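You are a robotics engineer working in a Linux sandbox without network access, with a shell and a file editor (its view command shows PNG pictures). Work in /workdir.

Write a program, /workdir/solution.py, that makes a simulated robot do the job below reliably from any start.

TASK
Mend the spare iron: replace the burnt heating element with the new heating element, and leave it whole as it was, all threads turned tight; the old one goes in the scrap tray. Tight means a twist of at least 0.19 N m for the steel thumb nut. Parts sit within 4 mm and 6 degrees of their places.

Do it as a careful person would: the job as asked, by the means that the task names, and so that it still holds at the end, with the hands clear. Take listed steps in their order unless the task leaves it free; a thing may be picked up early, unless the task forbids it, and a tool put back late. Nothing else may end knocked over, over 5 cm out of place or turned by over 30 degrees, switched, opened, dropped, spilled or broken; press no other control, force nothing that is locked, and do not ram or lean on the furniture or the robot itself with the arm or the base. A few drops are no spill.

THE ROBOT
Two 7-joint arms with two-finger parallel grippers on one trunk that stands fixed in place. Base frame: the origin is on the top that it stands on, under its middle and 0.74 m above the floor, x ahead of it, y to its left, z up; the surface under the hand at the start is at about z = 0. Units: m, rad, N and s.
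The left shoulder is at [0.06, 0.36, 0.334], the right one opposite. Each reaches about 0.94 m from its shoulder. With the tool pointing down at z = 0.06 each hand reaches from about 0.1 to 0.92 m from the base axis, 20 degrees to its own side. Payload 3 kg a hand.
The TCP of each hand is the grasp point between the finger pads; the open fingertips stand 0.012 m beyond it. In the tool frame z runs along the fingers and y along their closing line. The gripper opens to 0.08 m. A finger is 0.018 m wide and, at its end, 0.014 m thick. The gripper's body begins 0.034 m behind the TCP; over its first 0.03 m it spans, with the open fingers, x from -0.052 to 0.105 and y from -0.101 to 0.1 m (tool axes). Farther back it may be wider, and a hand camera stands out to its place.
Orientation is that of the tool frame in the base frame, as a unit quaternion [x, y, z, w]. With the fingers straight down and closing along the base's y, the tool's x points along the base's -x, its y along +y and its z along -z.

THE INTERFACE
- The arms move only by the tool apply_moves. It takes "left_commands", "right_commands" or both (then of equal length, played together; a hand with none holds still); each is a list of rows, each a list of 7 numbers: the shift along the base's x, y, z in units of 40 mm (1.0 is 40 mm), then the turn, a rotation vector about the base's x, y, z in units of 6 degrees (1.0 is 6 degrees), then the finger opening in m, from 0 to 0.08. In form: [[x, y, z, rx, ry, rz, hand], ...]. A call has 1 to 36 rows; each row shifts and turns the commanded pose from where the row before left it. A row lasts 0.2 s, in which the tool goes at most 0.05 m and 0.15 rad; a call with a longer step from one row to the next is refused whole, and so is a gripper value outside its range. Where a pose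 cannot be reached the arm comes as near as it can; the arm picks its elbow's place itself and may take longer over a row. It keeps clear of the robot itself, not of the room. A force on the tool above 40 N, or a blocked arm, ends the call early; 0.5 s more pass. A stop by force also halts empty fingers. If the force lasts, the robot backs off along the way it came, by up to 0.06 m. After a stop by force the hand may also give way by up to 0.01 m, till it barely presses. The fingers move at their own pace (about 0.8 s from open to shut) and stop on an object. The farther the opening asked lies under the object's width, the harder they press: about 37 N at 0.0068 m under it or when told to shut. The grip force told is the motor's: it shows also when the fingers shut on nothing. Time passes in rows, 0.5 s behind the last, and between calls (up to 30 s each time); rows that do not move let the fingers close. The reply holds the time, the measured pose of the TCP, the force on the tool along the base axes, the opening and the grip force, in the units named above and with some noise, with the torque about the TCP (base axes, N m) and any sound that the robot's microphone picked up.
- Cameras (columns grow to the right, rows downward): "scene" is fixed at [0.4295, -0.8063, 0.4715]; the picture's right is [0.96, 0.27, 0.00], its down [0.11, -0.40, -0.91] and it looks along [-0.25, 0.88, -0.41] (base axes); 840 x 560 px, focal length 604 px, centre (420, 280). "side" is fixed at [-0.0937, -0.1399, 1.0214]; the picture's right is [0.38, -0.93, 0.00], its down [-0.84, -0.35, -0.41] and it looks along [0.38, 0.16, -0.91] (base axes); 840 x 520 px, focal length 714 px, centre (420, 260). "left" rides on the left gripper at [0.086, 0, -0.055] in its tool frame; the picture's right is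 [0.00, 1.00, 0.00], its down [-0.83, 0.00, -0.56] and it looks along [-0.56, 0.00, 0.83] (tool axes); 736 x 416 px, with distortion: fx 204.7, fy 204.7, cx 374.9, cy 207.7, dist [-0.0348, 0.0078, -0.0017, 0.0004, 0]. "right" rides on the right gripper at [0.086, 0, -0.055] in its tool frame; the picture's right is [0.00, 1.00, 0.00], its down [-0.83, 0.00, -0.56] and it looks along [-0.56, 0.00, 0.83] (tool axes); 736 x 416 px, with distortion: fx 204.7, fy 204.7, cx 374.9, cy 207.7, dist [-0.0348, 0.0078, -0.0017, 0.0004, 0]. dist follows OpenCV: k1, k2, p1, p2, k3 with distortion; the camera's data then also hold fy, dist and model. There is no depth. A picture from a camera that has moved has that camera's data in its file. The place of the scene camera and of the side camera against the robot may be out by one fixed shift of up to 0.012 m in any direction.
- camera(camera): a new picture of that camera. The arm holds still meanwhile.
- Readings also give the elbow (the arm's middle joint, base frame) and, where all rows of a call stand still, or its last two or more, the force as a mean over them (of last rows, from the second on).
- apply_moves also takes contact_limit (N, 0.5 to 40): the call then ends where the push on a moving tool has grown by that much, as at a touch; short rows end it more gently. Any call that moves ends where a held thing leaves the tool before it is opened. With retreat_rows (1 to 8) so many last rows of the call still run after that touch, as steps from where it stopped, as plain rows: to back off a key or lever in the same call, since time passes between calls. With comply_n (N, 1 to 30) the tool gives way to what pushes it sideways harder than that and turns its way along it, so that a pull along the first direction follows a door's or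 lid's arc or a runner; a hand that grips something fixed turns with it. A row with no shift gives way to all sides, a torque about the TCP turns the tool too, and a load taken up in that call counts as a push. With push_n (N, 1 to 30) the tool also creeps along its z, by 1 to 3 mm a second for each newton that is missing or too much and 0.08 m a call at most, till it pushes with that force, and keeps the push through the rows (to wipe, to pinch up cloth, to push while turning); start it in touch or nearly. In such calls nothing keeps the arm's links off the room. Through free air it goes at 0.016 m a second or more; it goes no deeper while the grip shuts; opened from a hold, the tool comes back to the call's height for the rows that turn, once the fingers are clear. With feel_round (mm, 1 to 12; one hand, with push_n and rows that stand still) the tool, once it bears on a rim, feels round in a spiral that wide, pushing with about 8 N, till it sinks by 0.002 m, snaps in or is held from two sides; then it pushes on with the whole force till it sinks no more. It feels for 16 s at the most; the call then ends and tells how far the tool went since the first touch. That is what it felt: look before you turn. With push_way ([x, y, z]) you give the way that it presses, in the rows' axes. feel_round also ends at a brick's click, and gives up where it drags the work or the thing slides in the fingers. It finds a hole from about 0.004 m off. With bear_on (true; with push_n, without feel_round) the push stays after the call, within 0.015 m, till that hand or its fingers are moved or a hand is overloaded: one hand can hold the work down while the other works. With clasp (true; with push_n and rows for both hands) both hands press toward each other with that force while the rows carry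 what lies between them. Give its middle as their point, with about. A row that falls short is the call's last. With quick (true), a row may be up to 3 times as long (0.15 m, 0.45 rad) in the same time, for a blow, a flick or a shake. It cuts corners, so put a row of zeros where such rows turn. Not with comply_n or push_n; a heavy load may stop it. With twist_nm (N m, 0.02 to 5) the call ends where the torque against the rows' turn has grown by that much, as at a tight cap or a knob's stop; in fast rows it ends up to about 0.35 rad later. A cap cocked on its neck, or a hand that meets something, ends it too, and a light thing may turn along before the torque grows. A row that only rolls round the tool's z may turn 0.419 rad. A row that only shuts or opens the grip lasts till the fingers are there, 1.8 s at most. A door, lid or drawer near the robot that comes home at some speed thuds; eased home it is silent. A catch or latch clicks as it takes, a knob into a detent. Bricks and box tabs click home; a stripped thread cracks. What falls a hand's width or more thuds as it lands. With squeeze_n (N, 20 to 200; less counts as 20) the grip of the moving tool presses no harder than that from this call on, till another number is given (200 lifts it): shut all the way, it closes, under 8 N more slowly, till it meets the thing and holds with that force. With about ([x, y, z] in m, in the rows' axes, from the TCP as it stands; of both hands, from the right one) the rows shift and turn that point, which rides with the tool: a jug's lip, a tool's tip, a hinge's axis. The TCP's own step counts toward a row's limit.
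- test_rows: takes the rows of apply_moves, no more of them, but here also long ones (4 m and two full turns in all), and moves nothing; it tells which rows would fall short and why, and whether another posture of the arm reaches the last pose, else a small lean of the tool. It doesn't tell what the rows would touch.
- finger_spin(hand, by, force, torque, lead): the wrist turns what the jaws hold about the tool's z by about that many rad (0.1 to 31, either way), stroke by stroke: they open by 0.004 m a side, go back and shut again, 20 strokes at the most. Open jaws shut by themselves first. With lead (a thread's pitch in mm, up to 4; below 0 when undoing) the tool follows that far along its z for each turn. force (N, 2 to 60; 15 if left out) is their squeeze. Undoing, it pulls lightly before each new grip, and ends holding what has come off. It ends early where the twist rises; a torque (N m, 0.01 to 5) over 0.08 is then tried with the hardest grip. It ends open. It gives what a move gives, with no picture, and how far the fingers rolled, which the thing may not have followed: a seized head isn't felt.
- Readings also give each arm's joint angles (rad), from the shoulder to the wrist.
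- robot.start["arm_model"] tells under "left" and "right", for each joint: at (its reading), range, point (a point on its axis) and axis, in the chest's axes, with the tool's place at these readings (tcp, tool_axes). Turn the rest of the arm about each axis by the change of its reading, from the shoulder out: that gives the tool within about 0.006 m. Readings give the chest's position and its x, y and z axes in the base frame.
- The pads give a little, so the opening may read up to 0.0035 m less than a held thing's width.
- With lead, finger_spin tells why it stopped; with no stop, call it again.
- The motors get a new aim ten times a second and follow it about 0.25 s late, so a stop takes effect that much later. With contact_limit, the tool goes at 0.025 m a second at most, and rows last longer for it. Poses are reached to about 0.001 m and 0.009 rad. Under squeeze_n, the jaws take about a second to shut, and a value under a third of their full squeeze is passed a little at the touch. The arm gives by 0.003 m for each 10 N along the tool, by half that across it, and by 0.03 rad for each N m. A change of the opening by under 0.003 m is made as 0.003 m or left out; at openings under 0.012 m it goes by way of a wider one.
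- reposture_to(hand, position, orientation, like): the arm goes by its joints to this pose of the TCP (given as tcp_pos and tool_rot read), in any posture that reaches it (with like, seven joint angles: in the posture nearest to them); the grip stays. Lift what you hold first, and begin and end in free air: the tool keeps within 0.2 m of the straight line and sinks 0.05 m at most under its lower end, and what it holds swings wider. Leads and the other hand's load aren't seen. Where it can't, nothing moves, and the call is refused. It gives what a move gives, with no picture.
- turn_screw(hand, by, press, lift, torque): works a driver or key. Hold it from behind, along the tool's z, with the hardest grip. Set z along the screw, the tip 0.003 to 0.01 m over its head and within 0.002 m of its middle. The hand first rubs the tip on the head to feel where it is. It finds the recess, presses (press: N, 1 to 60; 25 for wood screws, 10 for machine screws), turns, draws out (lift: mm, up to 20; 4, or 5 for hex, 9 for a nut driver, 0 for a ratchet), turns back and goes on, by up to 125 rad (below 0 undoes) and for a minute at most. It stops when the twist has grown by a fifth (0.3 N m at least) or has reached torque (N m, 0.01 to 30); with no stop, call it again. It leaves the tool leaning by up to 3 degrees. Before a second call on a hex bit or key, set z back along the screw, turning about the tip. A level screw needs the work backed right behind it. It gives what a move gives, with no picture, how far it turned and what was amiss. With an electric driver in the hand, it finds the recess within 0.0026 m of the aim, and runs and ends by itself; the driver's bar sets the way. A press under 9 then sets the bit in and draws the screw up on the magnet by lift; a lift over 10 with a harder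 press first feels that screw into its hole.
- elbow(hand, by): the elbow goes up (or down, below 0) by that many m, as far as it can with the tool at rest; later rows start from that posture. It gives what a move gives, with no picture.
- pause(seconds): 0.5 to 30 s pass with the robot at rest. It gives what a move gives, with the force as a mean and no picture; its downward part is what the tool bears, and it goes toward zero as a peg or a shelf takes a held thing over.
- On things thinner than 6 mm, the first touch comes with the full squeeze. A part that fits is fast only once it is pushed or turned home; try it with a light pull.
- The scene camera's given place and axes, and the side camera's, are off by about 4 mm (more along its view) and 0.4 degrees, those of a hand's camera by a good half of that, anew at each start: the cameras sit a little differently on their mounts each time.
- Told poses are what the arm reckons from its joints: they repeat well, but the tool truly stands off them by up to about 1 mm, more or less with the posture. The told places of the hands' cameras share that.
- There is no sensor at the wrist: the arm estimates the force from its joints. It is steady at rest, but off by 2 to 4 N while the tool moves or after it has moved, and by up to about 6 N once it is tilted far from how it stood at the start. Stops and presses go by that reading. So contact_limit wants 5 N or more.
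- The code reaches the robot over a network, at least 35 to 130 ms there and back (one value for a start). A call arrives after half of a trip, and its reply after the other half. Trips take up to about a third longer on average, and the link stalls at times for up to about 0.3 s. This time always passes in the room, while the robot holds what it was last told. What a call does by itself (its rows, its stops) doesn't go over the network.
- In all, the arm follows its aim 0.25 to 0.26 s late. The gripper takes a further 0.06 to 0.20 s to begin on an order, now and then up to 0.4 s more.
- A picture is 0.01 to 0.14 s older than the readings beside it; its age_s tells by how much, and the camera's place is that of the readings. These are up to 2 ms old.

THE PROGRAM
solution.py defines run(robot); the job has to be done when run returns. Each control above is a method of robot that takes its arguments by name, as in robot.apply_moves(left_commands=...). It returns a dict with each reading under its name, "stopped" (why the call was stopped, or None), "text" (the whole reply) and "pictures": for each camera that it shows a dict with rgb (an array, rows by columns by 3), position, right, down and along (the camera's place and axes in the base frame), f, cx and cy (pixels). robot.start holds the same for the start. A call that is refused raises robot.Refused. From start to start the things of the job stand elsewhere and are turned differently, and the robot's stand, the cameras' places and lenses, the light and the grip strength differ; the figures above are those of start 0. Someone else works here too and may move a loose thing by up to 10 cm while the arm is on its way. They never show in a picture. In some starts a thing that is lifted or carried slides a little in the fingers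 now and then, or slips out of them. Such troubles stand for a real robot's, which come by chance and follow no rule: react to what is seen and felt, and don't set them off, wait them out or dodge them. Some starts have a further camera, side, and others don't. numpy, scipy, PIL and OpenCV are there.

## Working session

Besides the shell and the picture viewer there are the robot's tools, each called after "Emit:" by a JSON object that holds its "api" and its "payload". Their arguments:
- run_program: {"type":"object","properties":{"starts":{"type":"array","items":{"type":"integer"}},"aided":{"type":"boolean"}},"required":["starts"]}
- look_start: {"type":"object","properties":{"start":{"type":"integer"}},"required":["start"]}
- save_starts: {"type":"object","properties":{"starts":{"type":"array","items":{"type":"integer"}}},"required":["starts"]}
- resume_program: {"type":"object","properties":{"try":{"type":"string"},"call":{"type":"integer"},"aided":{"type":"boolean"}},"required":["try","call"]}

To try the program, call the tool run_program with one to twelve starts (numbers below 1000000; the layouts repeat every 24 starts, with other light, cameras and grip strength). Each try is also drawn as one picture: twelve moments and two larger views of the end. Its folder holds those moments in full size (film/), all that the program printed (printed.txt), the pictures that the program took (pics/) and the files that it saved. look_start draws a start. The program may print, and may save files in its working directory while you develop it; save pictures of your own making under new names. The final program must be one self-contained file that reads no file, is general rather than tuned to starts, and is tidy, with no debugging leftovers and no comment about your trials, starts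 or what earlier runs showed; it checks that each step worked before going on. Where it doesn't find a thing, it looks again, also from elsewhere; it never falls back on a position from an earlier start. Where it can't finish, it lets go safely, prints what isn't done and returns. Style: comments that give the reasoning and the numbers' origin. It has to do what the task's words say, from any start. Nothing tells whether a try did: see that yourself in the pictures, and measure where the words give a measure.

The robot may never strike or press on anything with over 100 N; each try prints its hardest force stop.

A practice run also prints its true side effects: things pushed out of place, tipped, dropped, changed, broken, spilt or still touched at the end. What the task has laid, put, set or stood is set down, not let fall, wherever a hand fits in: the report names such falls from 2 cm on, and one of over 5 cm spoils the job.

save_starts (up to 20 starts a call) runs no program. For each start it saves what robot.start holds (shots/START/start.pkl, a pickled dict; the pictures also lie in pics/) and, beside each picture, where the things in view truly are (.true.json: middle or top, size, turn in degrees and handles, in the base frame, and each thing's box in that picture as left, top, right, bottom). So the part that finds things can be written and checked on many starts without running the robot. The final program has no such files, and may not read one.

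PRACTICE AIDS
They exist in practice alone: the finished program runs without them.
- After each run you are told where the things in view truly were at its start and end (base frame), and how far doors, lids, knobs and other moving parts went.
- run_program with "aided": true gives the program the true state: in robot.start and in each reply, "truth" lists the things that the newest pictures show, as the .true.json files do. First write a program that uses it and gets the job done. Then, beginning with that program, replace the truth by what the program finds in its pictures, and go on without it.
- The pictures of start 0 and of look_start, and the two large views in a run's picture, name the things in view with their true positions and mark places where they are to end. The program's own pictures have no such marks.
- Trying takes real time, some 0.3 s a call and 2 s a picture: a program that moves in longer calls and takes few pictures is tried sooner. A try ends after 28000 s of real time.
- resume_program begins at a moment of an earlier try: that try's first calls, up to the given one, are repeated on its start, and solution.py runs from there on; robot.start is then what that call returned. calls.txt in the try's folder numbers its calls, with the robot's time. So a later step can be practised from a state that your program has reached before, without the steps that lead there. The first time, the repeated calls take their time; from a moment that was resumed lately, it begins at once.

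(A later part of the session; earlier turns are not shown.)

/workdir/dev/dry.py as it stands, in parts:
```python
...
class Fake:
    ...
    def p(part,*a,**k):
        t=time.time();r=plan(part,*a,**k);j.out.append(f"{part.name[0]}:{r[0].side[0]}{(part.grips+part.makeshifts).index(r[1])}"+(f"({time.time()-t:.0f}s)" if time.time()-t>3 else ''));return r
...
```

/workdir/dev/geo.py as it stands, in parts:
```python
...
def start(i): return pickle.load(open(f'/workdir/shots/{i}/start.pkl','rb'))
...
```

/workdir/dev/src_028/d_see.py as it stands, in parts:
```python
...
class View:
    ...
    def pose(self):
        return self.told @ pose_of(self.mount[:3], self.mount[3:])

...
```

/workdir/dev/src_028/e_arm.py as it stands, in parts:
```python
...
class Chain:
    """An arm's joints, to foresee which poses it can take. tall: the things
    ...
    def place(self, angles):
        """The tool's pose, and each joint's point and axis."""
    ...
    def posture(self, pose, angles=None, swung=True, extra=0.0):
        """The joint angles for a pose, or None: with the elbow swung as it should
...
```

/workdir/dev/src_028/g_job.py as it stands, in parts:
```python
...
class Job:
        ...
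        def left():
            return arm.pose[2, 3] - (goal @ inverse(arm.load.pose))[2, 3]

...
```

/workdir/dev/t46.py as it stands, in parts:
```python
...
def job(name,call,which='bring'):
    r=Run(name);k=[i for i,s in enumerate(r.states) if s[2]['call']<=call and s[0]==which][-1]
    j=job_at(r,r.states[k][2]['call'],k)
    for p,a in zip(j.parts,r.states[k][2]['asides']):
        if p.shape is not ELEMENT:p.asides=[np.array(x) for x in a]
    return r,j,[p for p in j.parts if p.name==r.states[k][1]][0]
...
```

```bash
cd /workdir; sed -n 70,110p dev/dry.py | cut -c1-260; cat dev/dry3.py | cut -c1-260; cat > dev/t47.py <<'E'
import sys
sys.path.insert(0,'/workdir/dev')
from t46 import *
r,j,part=job('028_start12',352)
ch=j.left.chain;a=ch.posture(part.pose@part.grips[0].pose);_,p,ax=ch.place(a);print('wrist',p[4],'hub-',p[4]-.08*ax[5],'hub+',p[4]+.08*ax[5],'wall',j.bench.pose[0,3]+.41)
# where are the hubs in the start pictures?
from geo import start
s=start(0);ims=[]
for cam in ('scene',):
    c=s['pictures'][cam];im=c['rgb'][:,:,::-1].copy()
    for h in('left','right'):
        ch=Chain(s['arm_model'][h],np.array(s['chest position']),[]);_,p,ax=ch.place(np.array(s[h+'_joint angles']))
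        for k,col in((-.08,(0,0,255)),(.08,(0,255,0)),(0,(255,0,0))):
            d=p[4]+k*ax[5]-c['position'];z=d@c['along'];q=(int(c['cx']+c['f']*d@c['right']/z),int(c['cy']+c['f']*d@c['down']/z));cv2.circle(im,q,int(c['f']*.055/z),col,1)
c=s['pictures']['side'];im=c['rgb'][:,:,::-1].copy()
for h in('left','right'):
    ch=Chain(s['arm_model'][h],np.array(s['chest position']),[]);_,p,ax=ch.place(np.array(s[h+'_joint angles']))
    for k,col in((-.08,(0,0,255)),(.08,(0,255,0)),(0,(255,0,0))):
        d=p[4]+k*ax[5]-c['position'];z=d@c['along'];q=(int(c['cx']+c['f']*d@c['right']/z),int(c['cy']+c['f']*d@c['down']/z));cv2.circle(im,q,int(c['f']*.055/z),col,1)
cv2.imwrite('/workdir/dev/a.jpg',im[:260])
E
python3 dev/t47.py
```

```text
        if part.shape is NUT: part.pose=part.pose@turn(z=np.degrees(np.arctan2(up[1],up[0])));up=part.pose[2,:3]
        up=max((carry(turn(y=a),UP) for a in part.tilts),key=lambda u:u@up)
        part.pose=part.laid(part.pose,up);j.out.append(f'[{t:.0f}>{tilt_of(part.pose):.0f}]')
    j.find_part=find_part;j.find=find;j.rise=lambda n:0;globals()['search']=lambda v,g,*a,**k:g[0] if setattr(g[0],'match',float(g[0].pose is j.new.pose)) is None else 0;j.track=lambda *a,**k:None;j.weigh=lambda *a:None;j.tr=tr
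    def ffit(views,ths,*a,**k):
        for t in ths:t.match=0.9-abs(yaw_of(t.pose))/1000
    globals()['fit']=ffit
    plan=j.plan;j.out=[]
    def p(part,*a,**k):
        t=time.time();r=plan(part,*a,**k);j.out.append(f"{part.name[0]}:{r[0].side[0]}{(part.grips+part.makeshifts).index(r[1])}"+(f"({time.time()-t:.0f}s)" if time.time()-t>3 else ''));return r
    j.plan=p
    return R,j
def dry(i,verbose=False):
    R,j=make(i);t=time.time()
    try: j.mend();res='ok'
    except Trouble as e:
        res='FAIL '+str(e)
        if verbose: traceback.print_exc()
    print(i,' '.join(j.out),res,f'cpu {time.time()-t:.0f} el {R.el} rp {R.rp} low {R.low:.0f} joint {R.worst[:7].min():.2f} room {(R.worst[7:]*1000).round().astype(int).tolist()} spin {min(R.spins+[9])}',flush=True)
    return j
if __name__=='__main__':
    import os;VERB=bool(os.environ.get('V'))
    for i in map(int,sys.argv[1:]): dry(i,verbose=len(sys.argv)==2)
# dry test of fallen parts: python3 dry3.py nut|handle first last
import dry as D,sys,time,os
from dry import *
D.VERB=bool(os.environ.get('V'))
def case(kind,n,verbose=False):
    rng=np.random.default_rng(n);i=n%24
    R,j=make(i);j.survey()
    aside=[j.cover,j.handle,*j.nuts[::-1]]
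    hands=[j.left.hand(p@j.burnt.grips[0].pose) for p in (j.burnt.pose,j.tray.pose@shift(z=.004)@j.burnt.upright)]
    allot_parking(aside,j.parking,j.things(*aside),hands+[j.tray],j.bench.pose[:3,3])
    back=rng.random()<.5
    part=j.handle if kind=='handle' else j.nuts[int(rng.integers(2))]
    for nut in j.nuts:
        if kind=='handle' or part is j.nuts[1]: nut.pose=j.bench.pose@nut.asides[0]
    if back: j.burnt.pose=j.tray.pose@shift(z=.004)@j.burnt.upright;j.new.pose=j.sole.pose
    a,b=carry(j.sole.pose@part.seat,part.shape.middle),carry(j.bench.pose@part.asides[0],part.shape.middle)
    while True:
        p=a+(b-a)*rng.random()+rng.normal(size=3)*.025;t=rng.choice(part.tilts[1:])
        pose=part.laid(pose_of(p)@turn(z=rng.uniform(-180,180))@pose_of(-part.shape.middle),carry(turn(y=t),UP))
        for z in LEVELS[:3]:
            q=carry(inverse(j.tray.pose),p);m=carry(inverse(j.mat.pose),p)
            if z==(.004 if abs(q[0])<.065 and abs(q[1])<.11 else .008 if abs(m[0])<.077 and abs(m[1])<.13 else 0):break
        part.pose=shift(z=z)@pose
        if clearance(part,j.things(part))>0.0005:break
    p=part.middle.round(3);t0=time.time();j.out.clear()
    goals=[(j.sole,shift(z=THREAD*(kind=='nut'))@part.seat@turn(z=y)) for y in ((0,-90,90,180) if kind=='nut' else (0,))] if back else j.asides(part)
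    try: j.bring(part,goals,.004);res='ok'
    except Trouble as e:
        res='FAIL '+str(e)
        if verbose: traceback.print_exc()
    print(n,'back' if back else 'out',p,'z',z,'tilt',t,' '.join(j.out),res,f'cpu {time.time()-t0:.0f} room {(R.worst[7:]*1000).round().astype(int).tolist()}',flush=True)
    return j,part,goals
if __name__=='__main__':
    for n in range(int(sys.argv[2]),int(sys.argv[3])): case(sys.argv[1],n)
wrist [0.49  0.189 0.224] hub- [0.531 0.12  0.224] hub+ [0.449 0.258 0.224] wall 0.6470725713330363
```

View /workdir/dev/a.jpg

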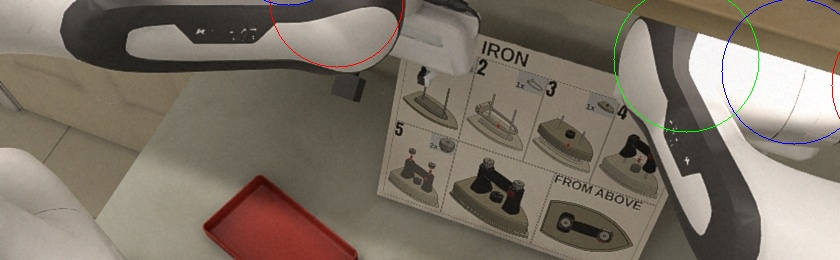

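```bash
cd /workdir; ls; wc -l src/*; cat src/a_base.py src/b_shape.py
```

```text
__pycache__
dev
pics
runs
shots
solution.py
src
start0
   79 src/a_base.py
  114 src/b_shape.py
  104 src/c_parts.py
  256 src/d_see.py
  283 src/e_arm.py
  199 src/f_bench.py
  634 src/g_job.py
 1669 total
import contextlib
import copy
import functools
import itertools

import cv2
import numpy as np
from scipy.spatial import ConvexHull
from scipy.spatial.transform import Rotation

UP = np.array([0.0, 0.0, 1.0])


class Trouble(Exception):
    """A step did not work; the text says what was seen or felt."""


# ---------------------------------------------------------------------------
# Poses are 4 x 4 matrices. Lengths are in metres; angles that are written
# out are in degrees.
# ---------------------------------------------------------------------------

def pose_of(place=(0, 0, 0), rotvec=(0, 0, 0)):
    pose = np.eye(4)
    pose[:3, :3] = cv2.Rodrigues(np.asarray(rotvec, float))[0]
    pose[:3, 3] = place
    return pose


def shift(x=0.0, y=0.0, z=0.0):
    return pose_of((x, y, z))


def turn(x=0.0, y=0.0, z=0.0):
    return pose_of(rotvec=np.radians([x, y, z]))


def inverse(pose):
    return np.linalg.inv(pose)


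def carry(pose, points):
    return np.asarray(points, float) @ pose[:3, :3].T + pose[:3, 3]


def rotvec_of(matrix):
    return Rotation.from_matrix(matrix[:3, :3]).as_rotvec()


def yaw_of(pose):
    return np.degrees(np.arctan2(pose[1, 0], pose[0, 0]))


def tilt_of(pose):
    return np.degrees(np.arccos(np.clip(pose[2, 2], -1, 1)))


def nudged(pose, step, about):
    """The pose shifted by step[:3] and turned by step[3:] about a point."""
    return pose_of(about + step[:3], step[3:]) @ pose_of(-about) @ pose


def pose_gap(start, end):
    """The shift and the turn, in the base's axes, from one pose to another."""
    return np.r_[end[:3, 3] - start[:3, 3], rotvec_of(end[:3, :3] @ start[:3, :3].T)]


def at_height(pose, z):
    return shift(z=z - pose[2, 3]) @ pose


def unit(vectors):
    return vectors / np.maximum(np.linalg.norm(vectors, axis=-1, keepdims=True), 1e-12)


def dot(a, b):
    return np.sum(a * b, axis=-1)


# ---------------------------------------------------------------------------
# Shapes. A thing is a few convex lumps and flat marks. The same lumps give
# the edges to look for, tell what hides what, and keep the hand clear.
# ---------------------------------------------------------------------------

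# What an edge looks like when it is crossed from the inside out.
ANY, DARK, BRIGHT, RED, BRASS, UNSEEN = range(6)


def box(xs, ys, zs):
    return np.array([(x, y, z) for x in xs for y in ys for z in zs], float)


def ring(x, y, z, rx, ry=None, power=2.0, count=24):
    """A level circle or ellipse; a power over 2 makes it squarer."""
    angle = np.arange(count) * 2 * np.pi / count
    c, s = (np.sign(v) * np.abs(v) ** (2 / power) for v in (np.cos(angle), np.sin(angle)))
    return np.column_stack([x + rx * c, y + (ry or rx) * s, np.full(count, z)])


def drum(x, y, zs, radius):
    return np.vstack([ring(x, y, z, radius) for z in zs])


def rod(start, end, radius):
    """A round bar between two points of the same height."""
    side = np.cross(UP, unit(np.subtract(end, start)))
    angle = np.arange(12)[:, None] * np.pi / 6
    section = radius * (np.cos(angle) * side + np.sin(angle) * UP)
    return np.vstack([section + start, section + end])


class Shape:
    """lumps: (points, look of the outline, look of the sharp edges).
    marks: (closed curve, the way its face points, look)."""

    def __init__(self, lumps, marks=(), spacing=0.003):
        self.planes, self.corners, edges = [], [], []
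        for points, outline, crease in lumps:
            hull = ConvexHull(points)
            self.planes.append(np.unique(hull.equations.round(7), axis=0))
            self.corners.append(points[hull.vertices])
            for face, others in enumerate(hull.neighbors):
                for k, other in enumerate(others):
                    n1, n2 = hull.equations[[face, other], :3]
                    if face < other and n1 @ n2 < 0.99999:
                        a, b = points[np.delete(hull.simplices[face], k)]
                        edges.append((a, b, n1, n2, n1 + n2, outline,
                                      crease if n1 @ n2 < 0.6 else UNSEEN))
        for curve, face, look in marks:
            for a, b in zip(curve, np.roll(curve, -1, axis=0)):
                edges.append((a, b, face, face, (a + b) / 2 - curve.mean(axis=0), look, look))
        a, b, n1, n2, out, outline, crease = map(np.array, zip(*edges))
        length = np.linalg.norm(b - a, axis=1)
        count = np.ceil(length / spacing).astype(int)
        edge = np.repeat(np.arange(len(a)), count)
        share = np.concatenate([(np.arange(n) + 0.5) / n for n in count])
        self.points = a[edge] + share[:, None] * (b - a)[edge]
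        self.along, self.length = unit(b - a)[edge], (length / count)[edge]
        self.n1, self.n2, self.out = n1[edge], n2[edge], out[edge]
        # Where two lumps join there is no edge to see.
        inward = 0.0005 * (self.n1 - self.n2)
        joint = np.minimum(self.distance(self.points + inward), self.distance(self.points - inward)) < -1e-5
        self.outline, self.crease = (np.where(joint, UNSEEN, look[edge]) for look in (outline, crease))
        self.vertices = np.vstack(self.corners)
        self.middle = (self.vertices.min(axis=0) + self.vertices.max(axis=0)) / 2
        self.radius = np.linalg.norm(self.vertices - self.middle, axis=1).max()
        # For clearance: the corners and edges, thinned to a point a centimetre.
        probes = np.vstack([self.vertices, self.points])
        self.probes = probes[np.unique(np.round(probes / 0.01), axis=0, return_index=True)[1]]

    def distance(self, points):
        """A lower bound of each point's distance from the shape."""
        return np.min([(points @ p[:, :3].T + p[:, 3]).max(axis=-1) for p in self.planes], axis=0)

    def hides(self, eye, points):
        """Whether the line of sight to each point runs through a lump."""
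        hidden = np.zeros(len(points), bool)
        for p in self.planes:
            # Lumps are shrunk by 0.3 mm, so that none hides its own edges.
            gap = p[:, :3] @ eye + p[:, 3] + 0.0003
            rate = (points - eye) @ p[:, :3].T + 1e-12
            cross = -gap / rate
            enter = np.where(rate < 0, cross, 0).max(axis=1).clip(0)
            leave = np.where(rate > 0, cross, 1).min(axis=1).clip(None, 1)
            hidden |= enter < leave
        return hidden


class Thing:
    """A shape at a pose. slack: how far the pose may be off along and about
    x, y and z. After a fit, seen is the length in pixels of its edges that
    were in view, and match the share of them that the pictures bear out."""

    def __init__(self, shape, pose, slack=None, pivot=None):
        self.shape, self.pose, self.slack, self.pivot = shape, pose, slack, pivot
        self.seen = self.match = 0.0

    @property
    def middle(self):
        return carry(self.pose, self.shape.middle)

    @property
    def bottom(self):
        return carry(self.pose, self.shape.vertices)[:, 2].min()

    def distance(self, points):
        return self.shape.distance(carry(inverse(self.pose), points))

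    def hides(self, eye, points):
        back = inverse(self.pose)
        return self.shape.hides(carry(back, eye), carry(back, points))
```

```bash
cd /workdir; cat src/c_parts.py src/d_see.py
```

```text
# ---------------------------------------------------------------------------
# The things of the job, with their measured sizes. The iron's parts are drawn
# where they sit in the whole iron: the origin is on the bench under the
# middle of its mat, and the nose points along -y.
# ---------------------------------------------------------------------------

STUDS = (0.058, -0.0396)     # y of the rear and of the front stud
STUD_TOP = 0.141


def outline(ys, halves, z):
    """The iron's plan at height z, from half widths along y, given in mm."""
    return np.array([(side * half, y, z) for y, half in zip(ys, halves) for side in (-1, 1)]) / 1000


def sole_shape():
    plate = ((-111, -100, -80, -60, -40, -20, 0, 25, 50, 80, 110.6),
             (0.5, 12.3, 28.8, 41, 49.5, 55.4, 58.8, 59.7, 59.4, 55.1, 47.1))
    rib = ((-58, -38, 0, 77), (3, 17, 25, 25))
    lumps = [(np.vstack([outline(*plate, 16.5), outline(*plate, 17.8)]), BRIGHT, UNSEEN),
             (np.vstack([outline(*rib, 18), outline(*rib, 27)]), UNSEEN, UNSEEN)]
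    return Shape(lumps + [(drum(0, y, (0.027, STUD_TOP), 0.0029), ANY, UNSEEN) for y in STUDS])


def element_shape():
    """A tube bent round the sole's rib, with a terminal block across its ends."""
    bends = [(0.032, 0.082), (0.032, 0.0), (0.0234, -0.04), (0.008, -0.064)]
    bends += [(-x, y) for x, y in bends[::-1]]
    tube = [rod((*a, 0.0228), (*b, 0.0228), 0.0045) for a, b in zip(bends, bends[1:])]
    block = box((-0.0342, 0.0342), (0.0803, 0.0948), (0.018, 0.042))
    terminals = [(ring(x, 0.0876, 0.042, 0.003, count=12), UP, ANY) for x in (-0.022, 0.022)]
    return Shape([(block, ANY, ANY)] + [(piece, ANY, UNSEEN) for piece in tube], terminals)


def cover_shape():
    """A shell with a bevelled top, two holes and a black knob with a white ring."""
    ys = np.array([-102, -85, -60, -40, -20, 0, 25, 50, 80, 110.4])
    halves = np.array([0.5, 17.3, 34.3, 43.5, 49.9, 54.2, 55.8, 55.3, 50.8, 43.3])
    shell = np.vstack([outline(ys, halves, 18), outline(0.975 * ys - 0.6, 0.978 * halves, 49.6),
                       outline(0.947 * ys + 1.4, 0.929 * halves, 52)])
    foot = ring(0, 0.009, 0.0521, 0.016)
    knob = np.vstack([foot, ring(0, 0.009, 0.0706, 0.0147)])
    marks = [(ring(0, y, 0.052, 0.004, count=12), UP, ANY) for y in STUDS]
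    marks += [(foot, UP, DARK), (ring(0, 0.009, 0.0706, 0.0104), UP, BRIGHT),
              (ring(0, 0.009, 0.0706, 0.0091), UP, DARK)]
    return Shape([(shell, ANY, UNSEEN), (knob, DARK, UNSEEN)], marks)


def handle_shape():
    """Two bored posts with flared feet, an oval bar between them, a red lamp."""
    lumps = []
    for y, foot in zip(STUDS, (0.0289, 0.0189)):
        sections = [ring(0, y, *size, power=3.2) for size in (
            (0.052, foot, 0.0186), (0.085, 0.0157, 0.0147), (0.112, 0.0161, 0.0159), (0.126, 0.0146, 0.0146))]
        lumps += [np.vstack(sections[:2]), np.vstack(sections[1:])]
    bar = [ring(0, 0.1104, y, 0.0157 * k, 0.0114 * k, power=2.4)[:, [0, 2, 1]]
           for y, k in ((-0.032, 0.87), (-0.01, 0.97), (0.009, 1), (0.028, 0.97), (0.05, 0.87))]
    lamp = box((-0.0192, -0.014), (-0.047, -0.0307), (0.1045, 0.1176))
    bores = [(ring(0, y, 0.126, 0.0042, count=12), UP, DARK) for y in STUDS]
    return Shape([(lump, DARK, UNSEEN) for lump in lumps + [np.vstack(bar)]] + [(lamp, RED, UNSEEN)], bores)


def nut_shape():
    """A fluted head on a collar, drawn about its own axis at the height of its seat."""
    head = np.vstack([ring(0, 0, 0.1318, 0.0128), ring(0, 0, 0.143, 0.0118)])
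    bore = [(ring(0, 0, z, 0.0032, count=12), face, DARK) for z, face in ((0.143, UP), (0.126, -UP))]
    return Shape([(head, ANY, ANY), (drum(0, 0, (0.126, 0.133), 0.0092), ANY, ANY)], bore, spacing=0.0015)


SOLE, ELEMENT, COVER, HANDLE, NUT = sole_shape(), element_shape(), cover_shape(), handle_shape(), nut_shape()
# The mat's edges are rounded, so it looks a little less than 155 x 260 x 8 mm.
MAT = Shape([(box((-0.0771, 0.0771), (-0.1294, 0.1294), (0.0017, 0.0068)), DARK, UNSEEN)])
TRAY = Shape([(np.vstack([box((-0.063, 0.063), (-0.107, 0.107), (0.0,)),
                          box((-0.065, 0.065), (-0.11, 0.11), (0.029,))]), RED, UNSEEN)], spacing=0.006)
# An A3 sheet that leans back at 59 degrees, and the prop behind it.
LEAFLET = Shape([(np.array([(x, y, z) for y in (-0.21, 0.21) for x, z in corners]), look, UNSEEN)
                 for corners, look in ((((-0.0965, 0.005), (0.061, 0.262), (0.063, 0.261)), BRIGHT),
                                       (((-0.09, 0.0), (0.061, 0.25), (0.0965, 0.0)), UNSEEN))], spacing=0.008)


def gripper(opening):
    """The lumps of the hand in its tool frame; the last five show in its camera."""
    lumps = [box((-0.052, -0.026), (-0.018, 0.018), (-0.08, -0.044)),     # plug box
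             box((0.026, 0.105), (-0.014, 0.014), (-0.09, -0.043)),       # camera
             drum(0, 0, (-0.26, -0.105), 0.05),                           # wrist
             box((-0.026, 0.026), (-0.101, 0.101), (-0.105, -0.034))]     # body
    for side in (-1, 1):
        pad = opening / 2 + np.array([0.0, 0.004, 0.014, 0.016, 0.036])
        lumps.append(box((-0.009, 0.009), side * pad[[0, 2]], (-0.004, 0.014)))
        lumps.append(np.vstack([box((-0.009, 0.009), side * pad[[1, 3]], (-0.002,)),
                                box((-0.014, 0.014), side * pad[[2, 4]], (-0.034,))]))
    return lumps


def solid(*lumps):
    """A shape that is only kept clear of, not looked for."""
    return Shape([(lump, UNSEEN, UNSEEN) for lump in lumps], spacing=0.01)


# The tray is found by its outline, but only its walls are in the way.
TRAY_WALLS = solid(*(box(x * np.array([0.062, 0.065]), (-0.11, 0.11), (0.0, 0.029)) for x in (-1, 1)),
                   *(box((-0.065, 0.065), y * np.array([0.107, 0.11]), (0.0, 0.029)) for y in (-1, 1)))


# ---------------------------------------------------------------------------
# Seeing. A thing is found by laying its edges over the pictures: a coarse
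# search over place and yaw, then a least-squares fit to the nearest edges.
# ---------------------------------------------------------------------------

# Slack of a thing that lies flat on something of known height.
FLAT = np.r_[0.05, 0.05, 0.0002, np.radians([0.1, 0.1, 20])]
# The stated error of a hand camera on its mount, with some room to spare.
MOUNT = np.r_[0.003, 0.003, 0.004, np.radians([0.5, 0.5, 0.5])]
# The colour whose fall marks each look, as weights of red, green, blue.
HUES = np.array([[0, 0, 0], [-1, -1, -1], [1, 1, 1], [3, -3, 0], [1.5, 1.5, -3]]) / 3
# Contrast is taken as a share of the brightness, so that it is the same in
# shade; BLACK is added to that, or the grain of dark things would count.
BLACK = 25
FAINT = 0.02      # contrast per pixel that just stands clear of the grain


class View:
    """A hand camera's picture. mount is that camera's error on its mount,
    shared by all its views; hand is the gripper, which hides part of it."""

    def __init__(self, picture, mount, hand):
        self.told = np.eye(4)
        self.told[:3] = np.column_stack([picture[k] for k in ("right", "down", "along", "position")])
        self.mount, self.hand = mount, hand
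        self.focal = np.array([picture["f"], picture.get("fy", picture["f"])])
        self.centre = np.array([picture["cx"], picture["cy"]])
        self.lens = picture.get("dist", np.zeros(5))
        self.colour = cv2.GaussianBlur(picture["rgb"].astype(np.float32), (0, 0), 0.6)
        self.size = np.array(self.colour.shape[1::-1])
        self.fields = {}

    @property
    def pose(self):
        return self.told @ pose_of(self.mount[:3], self.mount[3:])

    def from_tool(self):
        """The same view in the tool frame, for what the hand holds."""
        view = copy.copy(self)
        view.told, view.hand = inverse(self.hand.pose) @ self.told, Thing(self.hand.shape, np.eye(4))
        return view

    def project(self, points):
        """Pixels of points; what is out of view comes out negative."""
        x, y, z = np.moveaxis(carry(inverse(self.pose), points), -1, 0)
        x, y = x / np.maximum(z, 0.005), y / np.maximum(z, 0.005)
        k1, k2, p1, p2, k3 = self.lens
        r2 = x * x + y * y
        grow = 1 + r2 * (k1 + r2 * (k2 + r2 * k3))
        bent = np.stack([x * grow + 2 * p1 * x * y + p2 * (r2 + 2 * x * x),
                         y * grow + 2 * p2 * x * y + p1 * (r2 + 2 * y * y)], axis=-1)
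        pixels = bent * self.focal + self.centre
        inside = (z > 0.005) & (r2 < 6) & np.all((pixels > 3) & (pixels < self.size - 4), axis=-1)
        return np.where(inside[..., None], pixels, -1e3)

    def looks(self, thing):
        """What each point of a thing's edges looks like from here."""
        shape = thing.shape
        sight = carry(inverse(thing.pose), self.pose[:3, 3]) - shape.points
        front1, front2 = dot(sight, shape.n1) > 0, dot(sight, shape.n2) > 0
        return np.where(front1 != front2, shape.outline, np.where(front1, shape.crease, UNSEEN))

    def edges(self, thing, others=()):
        """The points of a thing's edges that can be seen: place, pixel,
        outward way in the picture, look, and length in pixels."""
        shape, eye, look = thing.shape, self.pose[:3, 3], self.looks(thing)
        pick = np.flatnonzero(look != UNSEEN)
        pick = pick[self.project(carry(thing.pose, shape.points[pick]))[:, 0] > 0]
        for cover in (self.hand, thing, *others):
            pick = pick[~cover.hides(eye, carry(thing.pose, shape.points[pick]))]
        points = carry(thing.pose, shape.points[pick])
        pixels = self.project(points)
        along, out = (self.project(points + 1e-5 * way[pick] @ thing.pose[:3, :3].T) - pixels
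                      for way in (shape.along, unit(shape.out)))
        normal = unit(along[:, ::-1] * [1, -1])
        normal *= np.where(dot(normal, out) < 0, -1, 1)[:, None]
        length = np.linalg.norm(along, axis=1) * 1e5 * shape.length[pick]
        return points, pixels, normal, look[pick], np.minimum(length, 4)

    def nearest_edges(self, pixels, normal, look, reach):
        """How far out the best edge within reach lies, and its strength."""
        steps = np.arange(-2 * reach - 2, 2 * reach + 3) / 2
        profile = 0
        for aside in (-1, 0, 1):
            grid = (pixels + aside * normal[:, ::-1] * [1, -1])[:, None] + steps[:, None] * normal[:, None]
            profile += cv2.remap(self.colour, grid.astype(np.float32), None, cv2.INTER_CUBIC,
                                 borderMode=cv2.BORDER_REPLICATE) / 3
        fall = profile[:, :-2] - profile[:, 2:]
        strength = np.where((look == ANY)[:, None], np.sqrt(np.mean(fall ** 2, axis=2)),
                            dot(fall, HUES[look][:, None]))
        before, here, after = strength[:, :-2], strength[:, 1:-1], strength[:, 2:]
        peak = np.where((here >= before) & (here > after), here, 0).clip(0)
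        peak /= profile[:, 2:-2].mean(axis=2) + BLACK
        # Of two edges, the nearer wins unless it is much the weaker.
        best = np.argmax(np.sqrt(peak) * np.exp(-0.7 * (steps[2:-2] / reach) ** 2), axis=1)
        a, b, c, peak = (v[np.arange(len(best)), best] for v in (before, here, after, peak))
        between = np.clip(0.5 * (a - c) / np.minimum(a - 2 * b + c, -1e-9), -0.5, 0.5)
        return steps[2:-2][best] + between / 2, peak

    def field(self, blur):
        """Edge directions at twice their angle, so that light-to-dark and
        dark-to-light agree and clutter cancels; blurred for a coarse search."""
        if blur not in self.fields:
            level = np.log(self.colour + BLACK)
            gx, gy = (cv2.Sobel(level, cv2.CV_32F, *d, scale=1 / 8) for d in ((1, 0), (0, 1)))
            field = np.dstack([np.mean(gx * gx - gy * gy, axis=2), np.mean(2 * gx * gy, axis=2)])
            field /= np.mean(gx * gx + gy * gy, axis=2, keepdims=True) + FAINT ** 2
            self.fields[blur] = cv2.GaussianBlur(field, (0, 0), blur)
        return self.fields[blur]

    def agreement(self, thing, offsets, blur):
        """How well a thing's edges lie along those of the picture, for each
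        of many shifts. Seventy points tell enough, and keep it quick."""
        shape = thing.shape
        pick = np.flatnonzero(self.looks(thing) != UNSEEN)
        pick = pick[~thing.hides(self.pose[:3, 3], carry(thing.pose, shape.points[pick]))]
        if not len(pick):
            return np.zeros(len(offsets))
        run = np.cumsum(shape.length[pick])
        pick = pick[np.searchsorted(run, (np.arange(70) + 0.5) / 70 * run[-1])]
        points = carry(thing.pose, shape.points[pick]) + offsets[:, None]
        pixels = self.project(points)
        x, y = np.moveaxis(self.project(points + 1e-4 * shape.along[pick] @ thing.pose[:3, :3].T) - pixels, -1, 0)
        field = cv2.remap(self.field(blur), pixels.astype(np.float32), None, cv2.INTER_NEAREST)
        return np.mean((field[..., 0] * (y * y - x * x) - field[..., 1] * 2 * x * y) / (x * x + y * y + 1e-12), axis=1)

    def specks(self, middle, known):
        """Where small things lie on the bench within 0.3 m of a point, the plainest first.
        A nut is as grey as the bench, so the far bolder edges of known things are blanked out."""
        cell = 0.0015
        ticks = np.arange(-200, 200) * cell
        grid = np.dstack([*np.meshgrid(middle[0] + ticks, middle[1] + ticks), np.zeros((400, 400))])
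        pixels = self.project(grid).astype(np.float32)
        colour = np.log(cv2.remap(self.colour, pixels, None, cv2.INTER_LINEAR) + BLACK)
        level, free = colour.mean(axis=2), pixels[::2, ::2, 0] > 0
        # The spare part board is not looked for, but its wood is yellower than the rest.
        yellow = colour[::2, ::2, 1] - colour[::2, ::2, 2]
        free &= yellow < np.median(yellow[free]) + 0.18
        for thing in (self.hand, *known):
            free[free] = ~thing.hides(self.pose[:3, 3], grid[::2, ::2][free])
        gx, gy = (cv2.Sobel(level, cv2.CV_32F, *d, scale=1 / 8) for d in ((1, 0), (0, 1)))
        weight = cv2.erode(np.kron(free, np.ones((2, 2))), np.ones((9, 9))) / (gx * gx + gy * gy + FAINT ** 2)
        edges = np.dstack([gx * gx + gy * gy, gx * gx - gy * gy, 2 * gx * gy]) * weight[..., None]
        within, around = (cv2.GaussianBlur(edges, (0, 0), reach / cell) for reach in (0.009, 0.025))
        # Edges that run every way within a nut's radius, and few round about.
        # Nuts give 0.28 to 0.45, the corners of other things mostly under 0.2.
        score = within[..., 0] - np.hypot(within[..., 1], within[..., 2]) - around[..., 0]
        peak = (score == cv2.dilate(score, np.ones((15, 15)))) & (score > 0.2)
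        return grid[peak][np.argsort(-score[peak])]


def fit(views, things, others=(), reaches=(6, 4, 3, 2, 2), mount=False):
    """Moves things, within their slack, onto the edges in the views, and
    sets their match. With mount, the camera's error is found as well."""
    slack = np.concatenate([t.slack for t in things] + [MOUNT])
    pivots = [t.middle if t.pivot is None else t.pivot for t in things]
    moved = np.concatenate([np.zeros(6 * len(things)), views[0].mount])
    free = slice(None) if mount else slice(-6)
    for reach in reaches:
        rows, offsets, weights, owners, lengths = [], [], [], [], []
        for view in views:
            camera = view.pose
            for k, thing in enumerate(things):
                rest = [t for t in (*things, *others) if t is not thing]
                points, pixels, normal, look, length = view.edges(thing, rest)
                if not len(points):
                    continue
                offset, strength = view.nearest_edges(pixels, normal, look, reach)
                # Pixels outward for each metre that a point moves.
                pull = np.column_stack([dot(view.project(points + 1e-5 * way) - pixels, normal)
                                        for way in np.eye(3)]) * 1e5
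                pull[np.abs(pull).max(axis=1) > 1e5] = 0
                row = np.zeros((len(points), len(slack)))
                row[:, 6 * k:6 * k + 6] = np.hstack([pull, np.cross(points - pivots[k], pull)])
                row[:, -6:-3] = -pull @ camera[:3, :3]
                row[:, -3:] = -np.cross(points - camera[:3, 3], pull) @ camera[:3, :3]
                rows.append(row[:, free])
                offsets.append(offset)
                weights.append(strength ** 4 / (strength ** 4 + FAINT ** 4))
                lengths.append(length)
                owners.append(np.full(len(points), k))
        if not rows:
            for thing in things:
                thing.seen = thing.match = 0.0
            return
        rows, offsets, weights, owners, lengths = map(
            np.concatenate, (rows, offsets, weights, owners, lengths))
        miss = offsets
        for scale in (1.0, 0.5, 0.3, 0.25):
            # Edges that disagree with the rest lose their say. Eight pixels
            # of edge count as one measure that is good to a pixel.
            say = weights * lengths / 8 / (1 + (miss / (scale * reach)) ** 2) ** 2
            step = np.linalg.solve((rows.T * say) @ rows + np.diag(slack[free] ** -2.0),
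                                   rows.T @ (say * offsets) - (moved / slack ** 2)[free])
            miss = offsets - rows @ step
        moved[free] += step
        if mount:
            views[0].mount[:] = moved[-6:]
        for k, thing in enumerate(things):
            thing.pose = nudged(thing.pose, step[6 * k:6 * k + 6], pivots[k])
            own = lengths * (owners == k)
            thing.seen = own.sum()
            thing.match = np.sum(own * weights * np.exp(-(miss / 1.2) ** 2)) / (own.sum() + 10)


def climb(views, thing, hops):
    """A fit may settle on the wrong edges, a few pixels from the right ones.
    So the two best fits are begun anew from ever shorter hops aside."""

    def fitted(pose):
        guess = Thing(thing.shape, pose, thing.slack, thing.pivot)
        fit(views, [guess])
        return guess

    fits = [fitted(thing.pose)]
    for scale in (1, 1, 0.5, 0.25):
        fits += [fitted(pose_of(*np.split(scale * hop, 2)) @ best.pose) for best in fits[:2] for hop in hops]
        fits.sort(key=lambda guess: -guess.match)
    return fits[0]


def spun(thing, most=180):
    """Copies of a thing turned about the upright, so finely that its ends
    move by 9 mm from one to the next; the thing as it is comes first."""
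    step = 0.009 / thing.shape.radius
    count = int(np.radians(most) / step)
    return [Thing(thing.shape, nudged(thing.pose, np.r_[0, 0, 0, k * step * UP], thing.middle), thing.slack)
            for k in sorted(range(-count, count + 1), key=abs)]


def search(views, guesses, span, others=(), plane=np.eye(3)[:2], tries=5):
    """The best fit among the guesses (things), each tried at all places
    within span in a plane. The first guess is also fitted as it stands."""
    first = guesses[0]
    step = np.clip(min(span / 8, first.shape.radius / 6), 0.001, 0.007)
    steps = np.arange(-int(span / step), int(span / step) + 1) * step
    grid = np.stack(np.meshgrid(steps, steps), axis=-1).reshape(-1, 2)
    offsets = grid[np.linalg.norm(grid, axis=1) <= span] @ plane
    scores = 0
    for view in views:
        blur = np.clip(0.6 * step * view.focal[0] / np.linalg.norm(first.middle - view.pose[:3, 3]), 1, 5)
        scores = scores + np.array([view.agreement(guess, offsets, round(2 * blur) / 2) for guess in guesses])
    best = np.unravel_index(np.argsort(-scores, axis=None)[:400], scores.shape)
    # Where a twin is known to lie, a fit would only find that.
    found, places = [], [carry(twin.pose, twin.shape.probes) for twin in others if twin.shape is first.shape]
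    for guess, offset in [(first, np.zeros(3))] + [(guesses[g], offsets[o]) for g, o in zip(*best)]:
        thing = Thing(guess.shape, pose_of(offset) @ guess.pose, guess.slack, guess.pivot)
        place = carry(thing.pose, thing.shape.probes)
        if all(np.linalg.norm(place - other, axis=1).max() > 0.12 * thing.shape.radius + 0.002 for other in places):
            fit(views, [thing], others)
            found.append(thing)
            places.append(place)
            if len(found) > tries:
                break
    # A fit that is half out of view matches more easily, so it counts for less.
    return max(found, key=lambda thing: thing.match * thing.seen ** 0.3)
```

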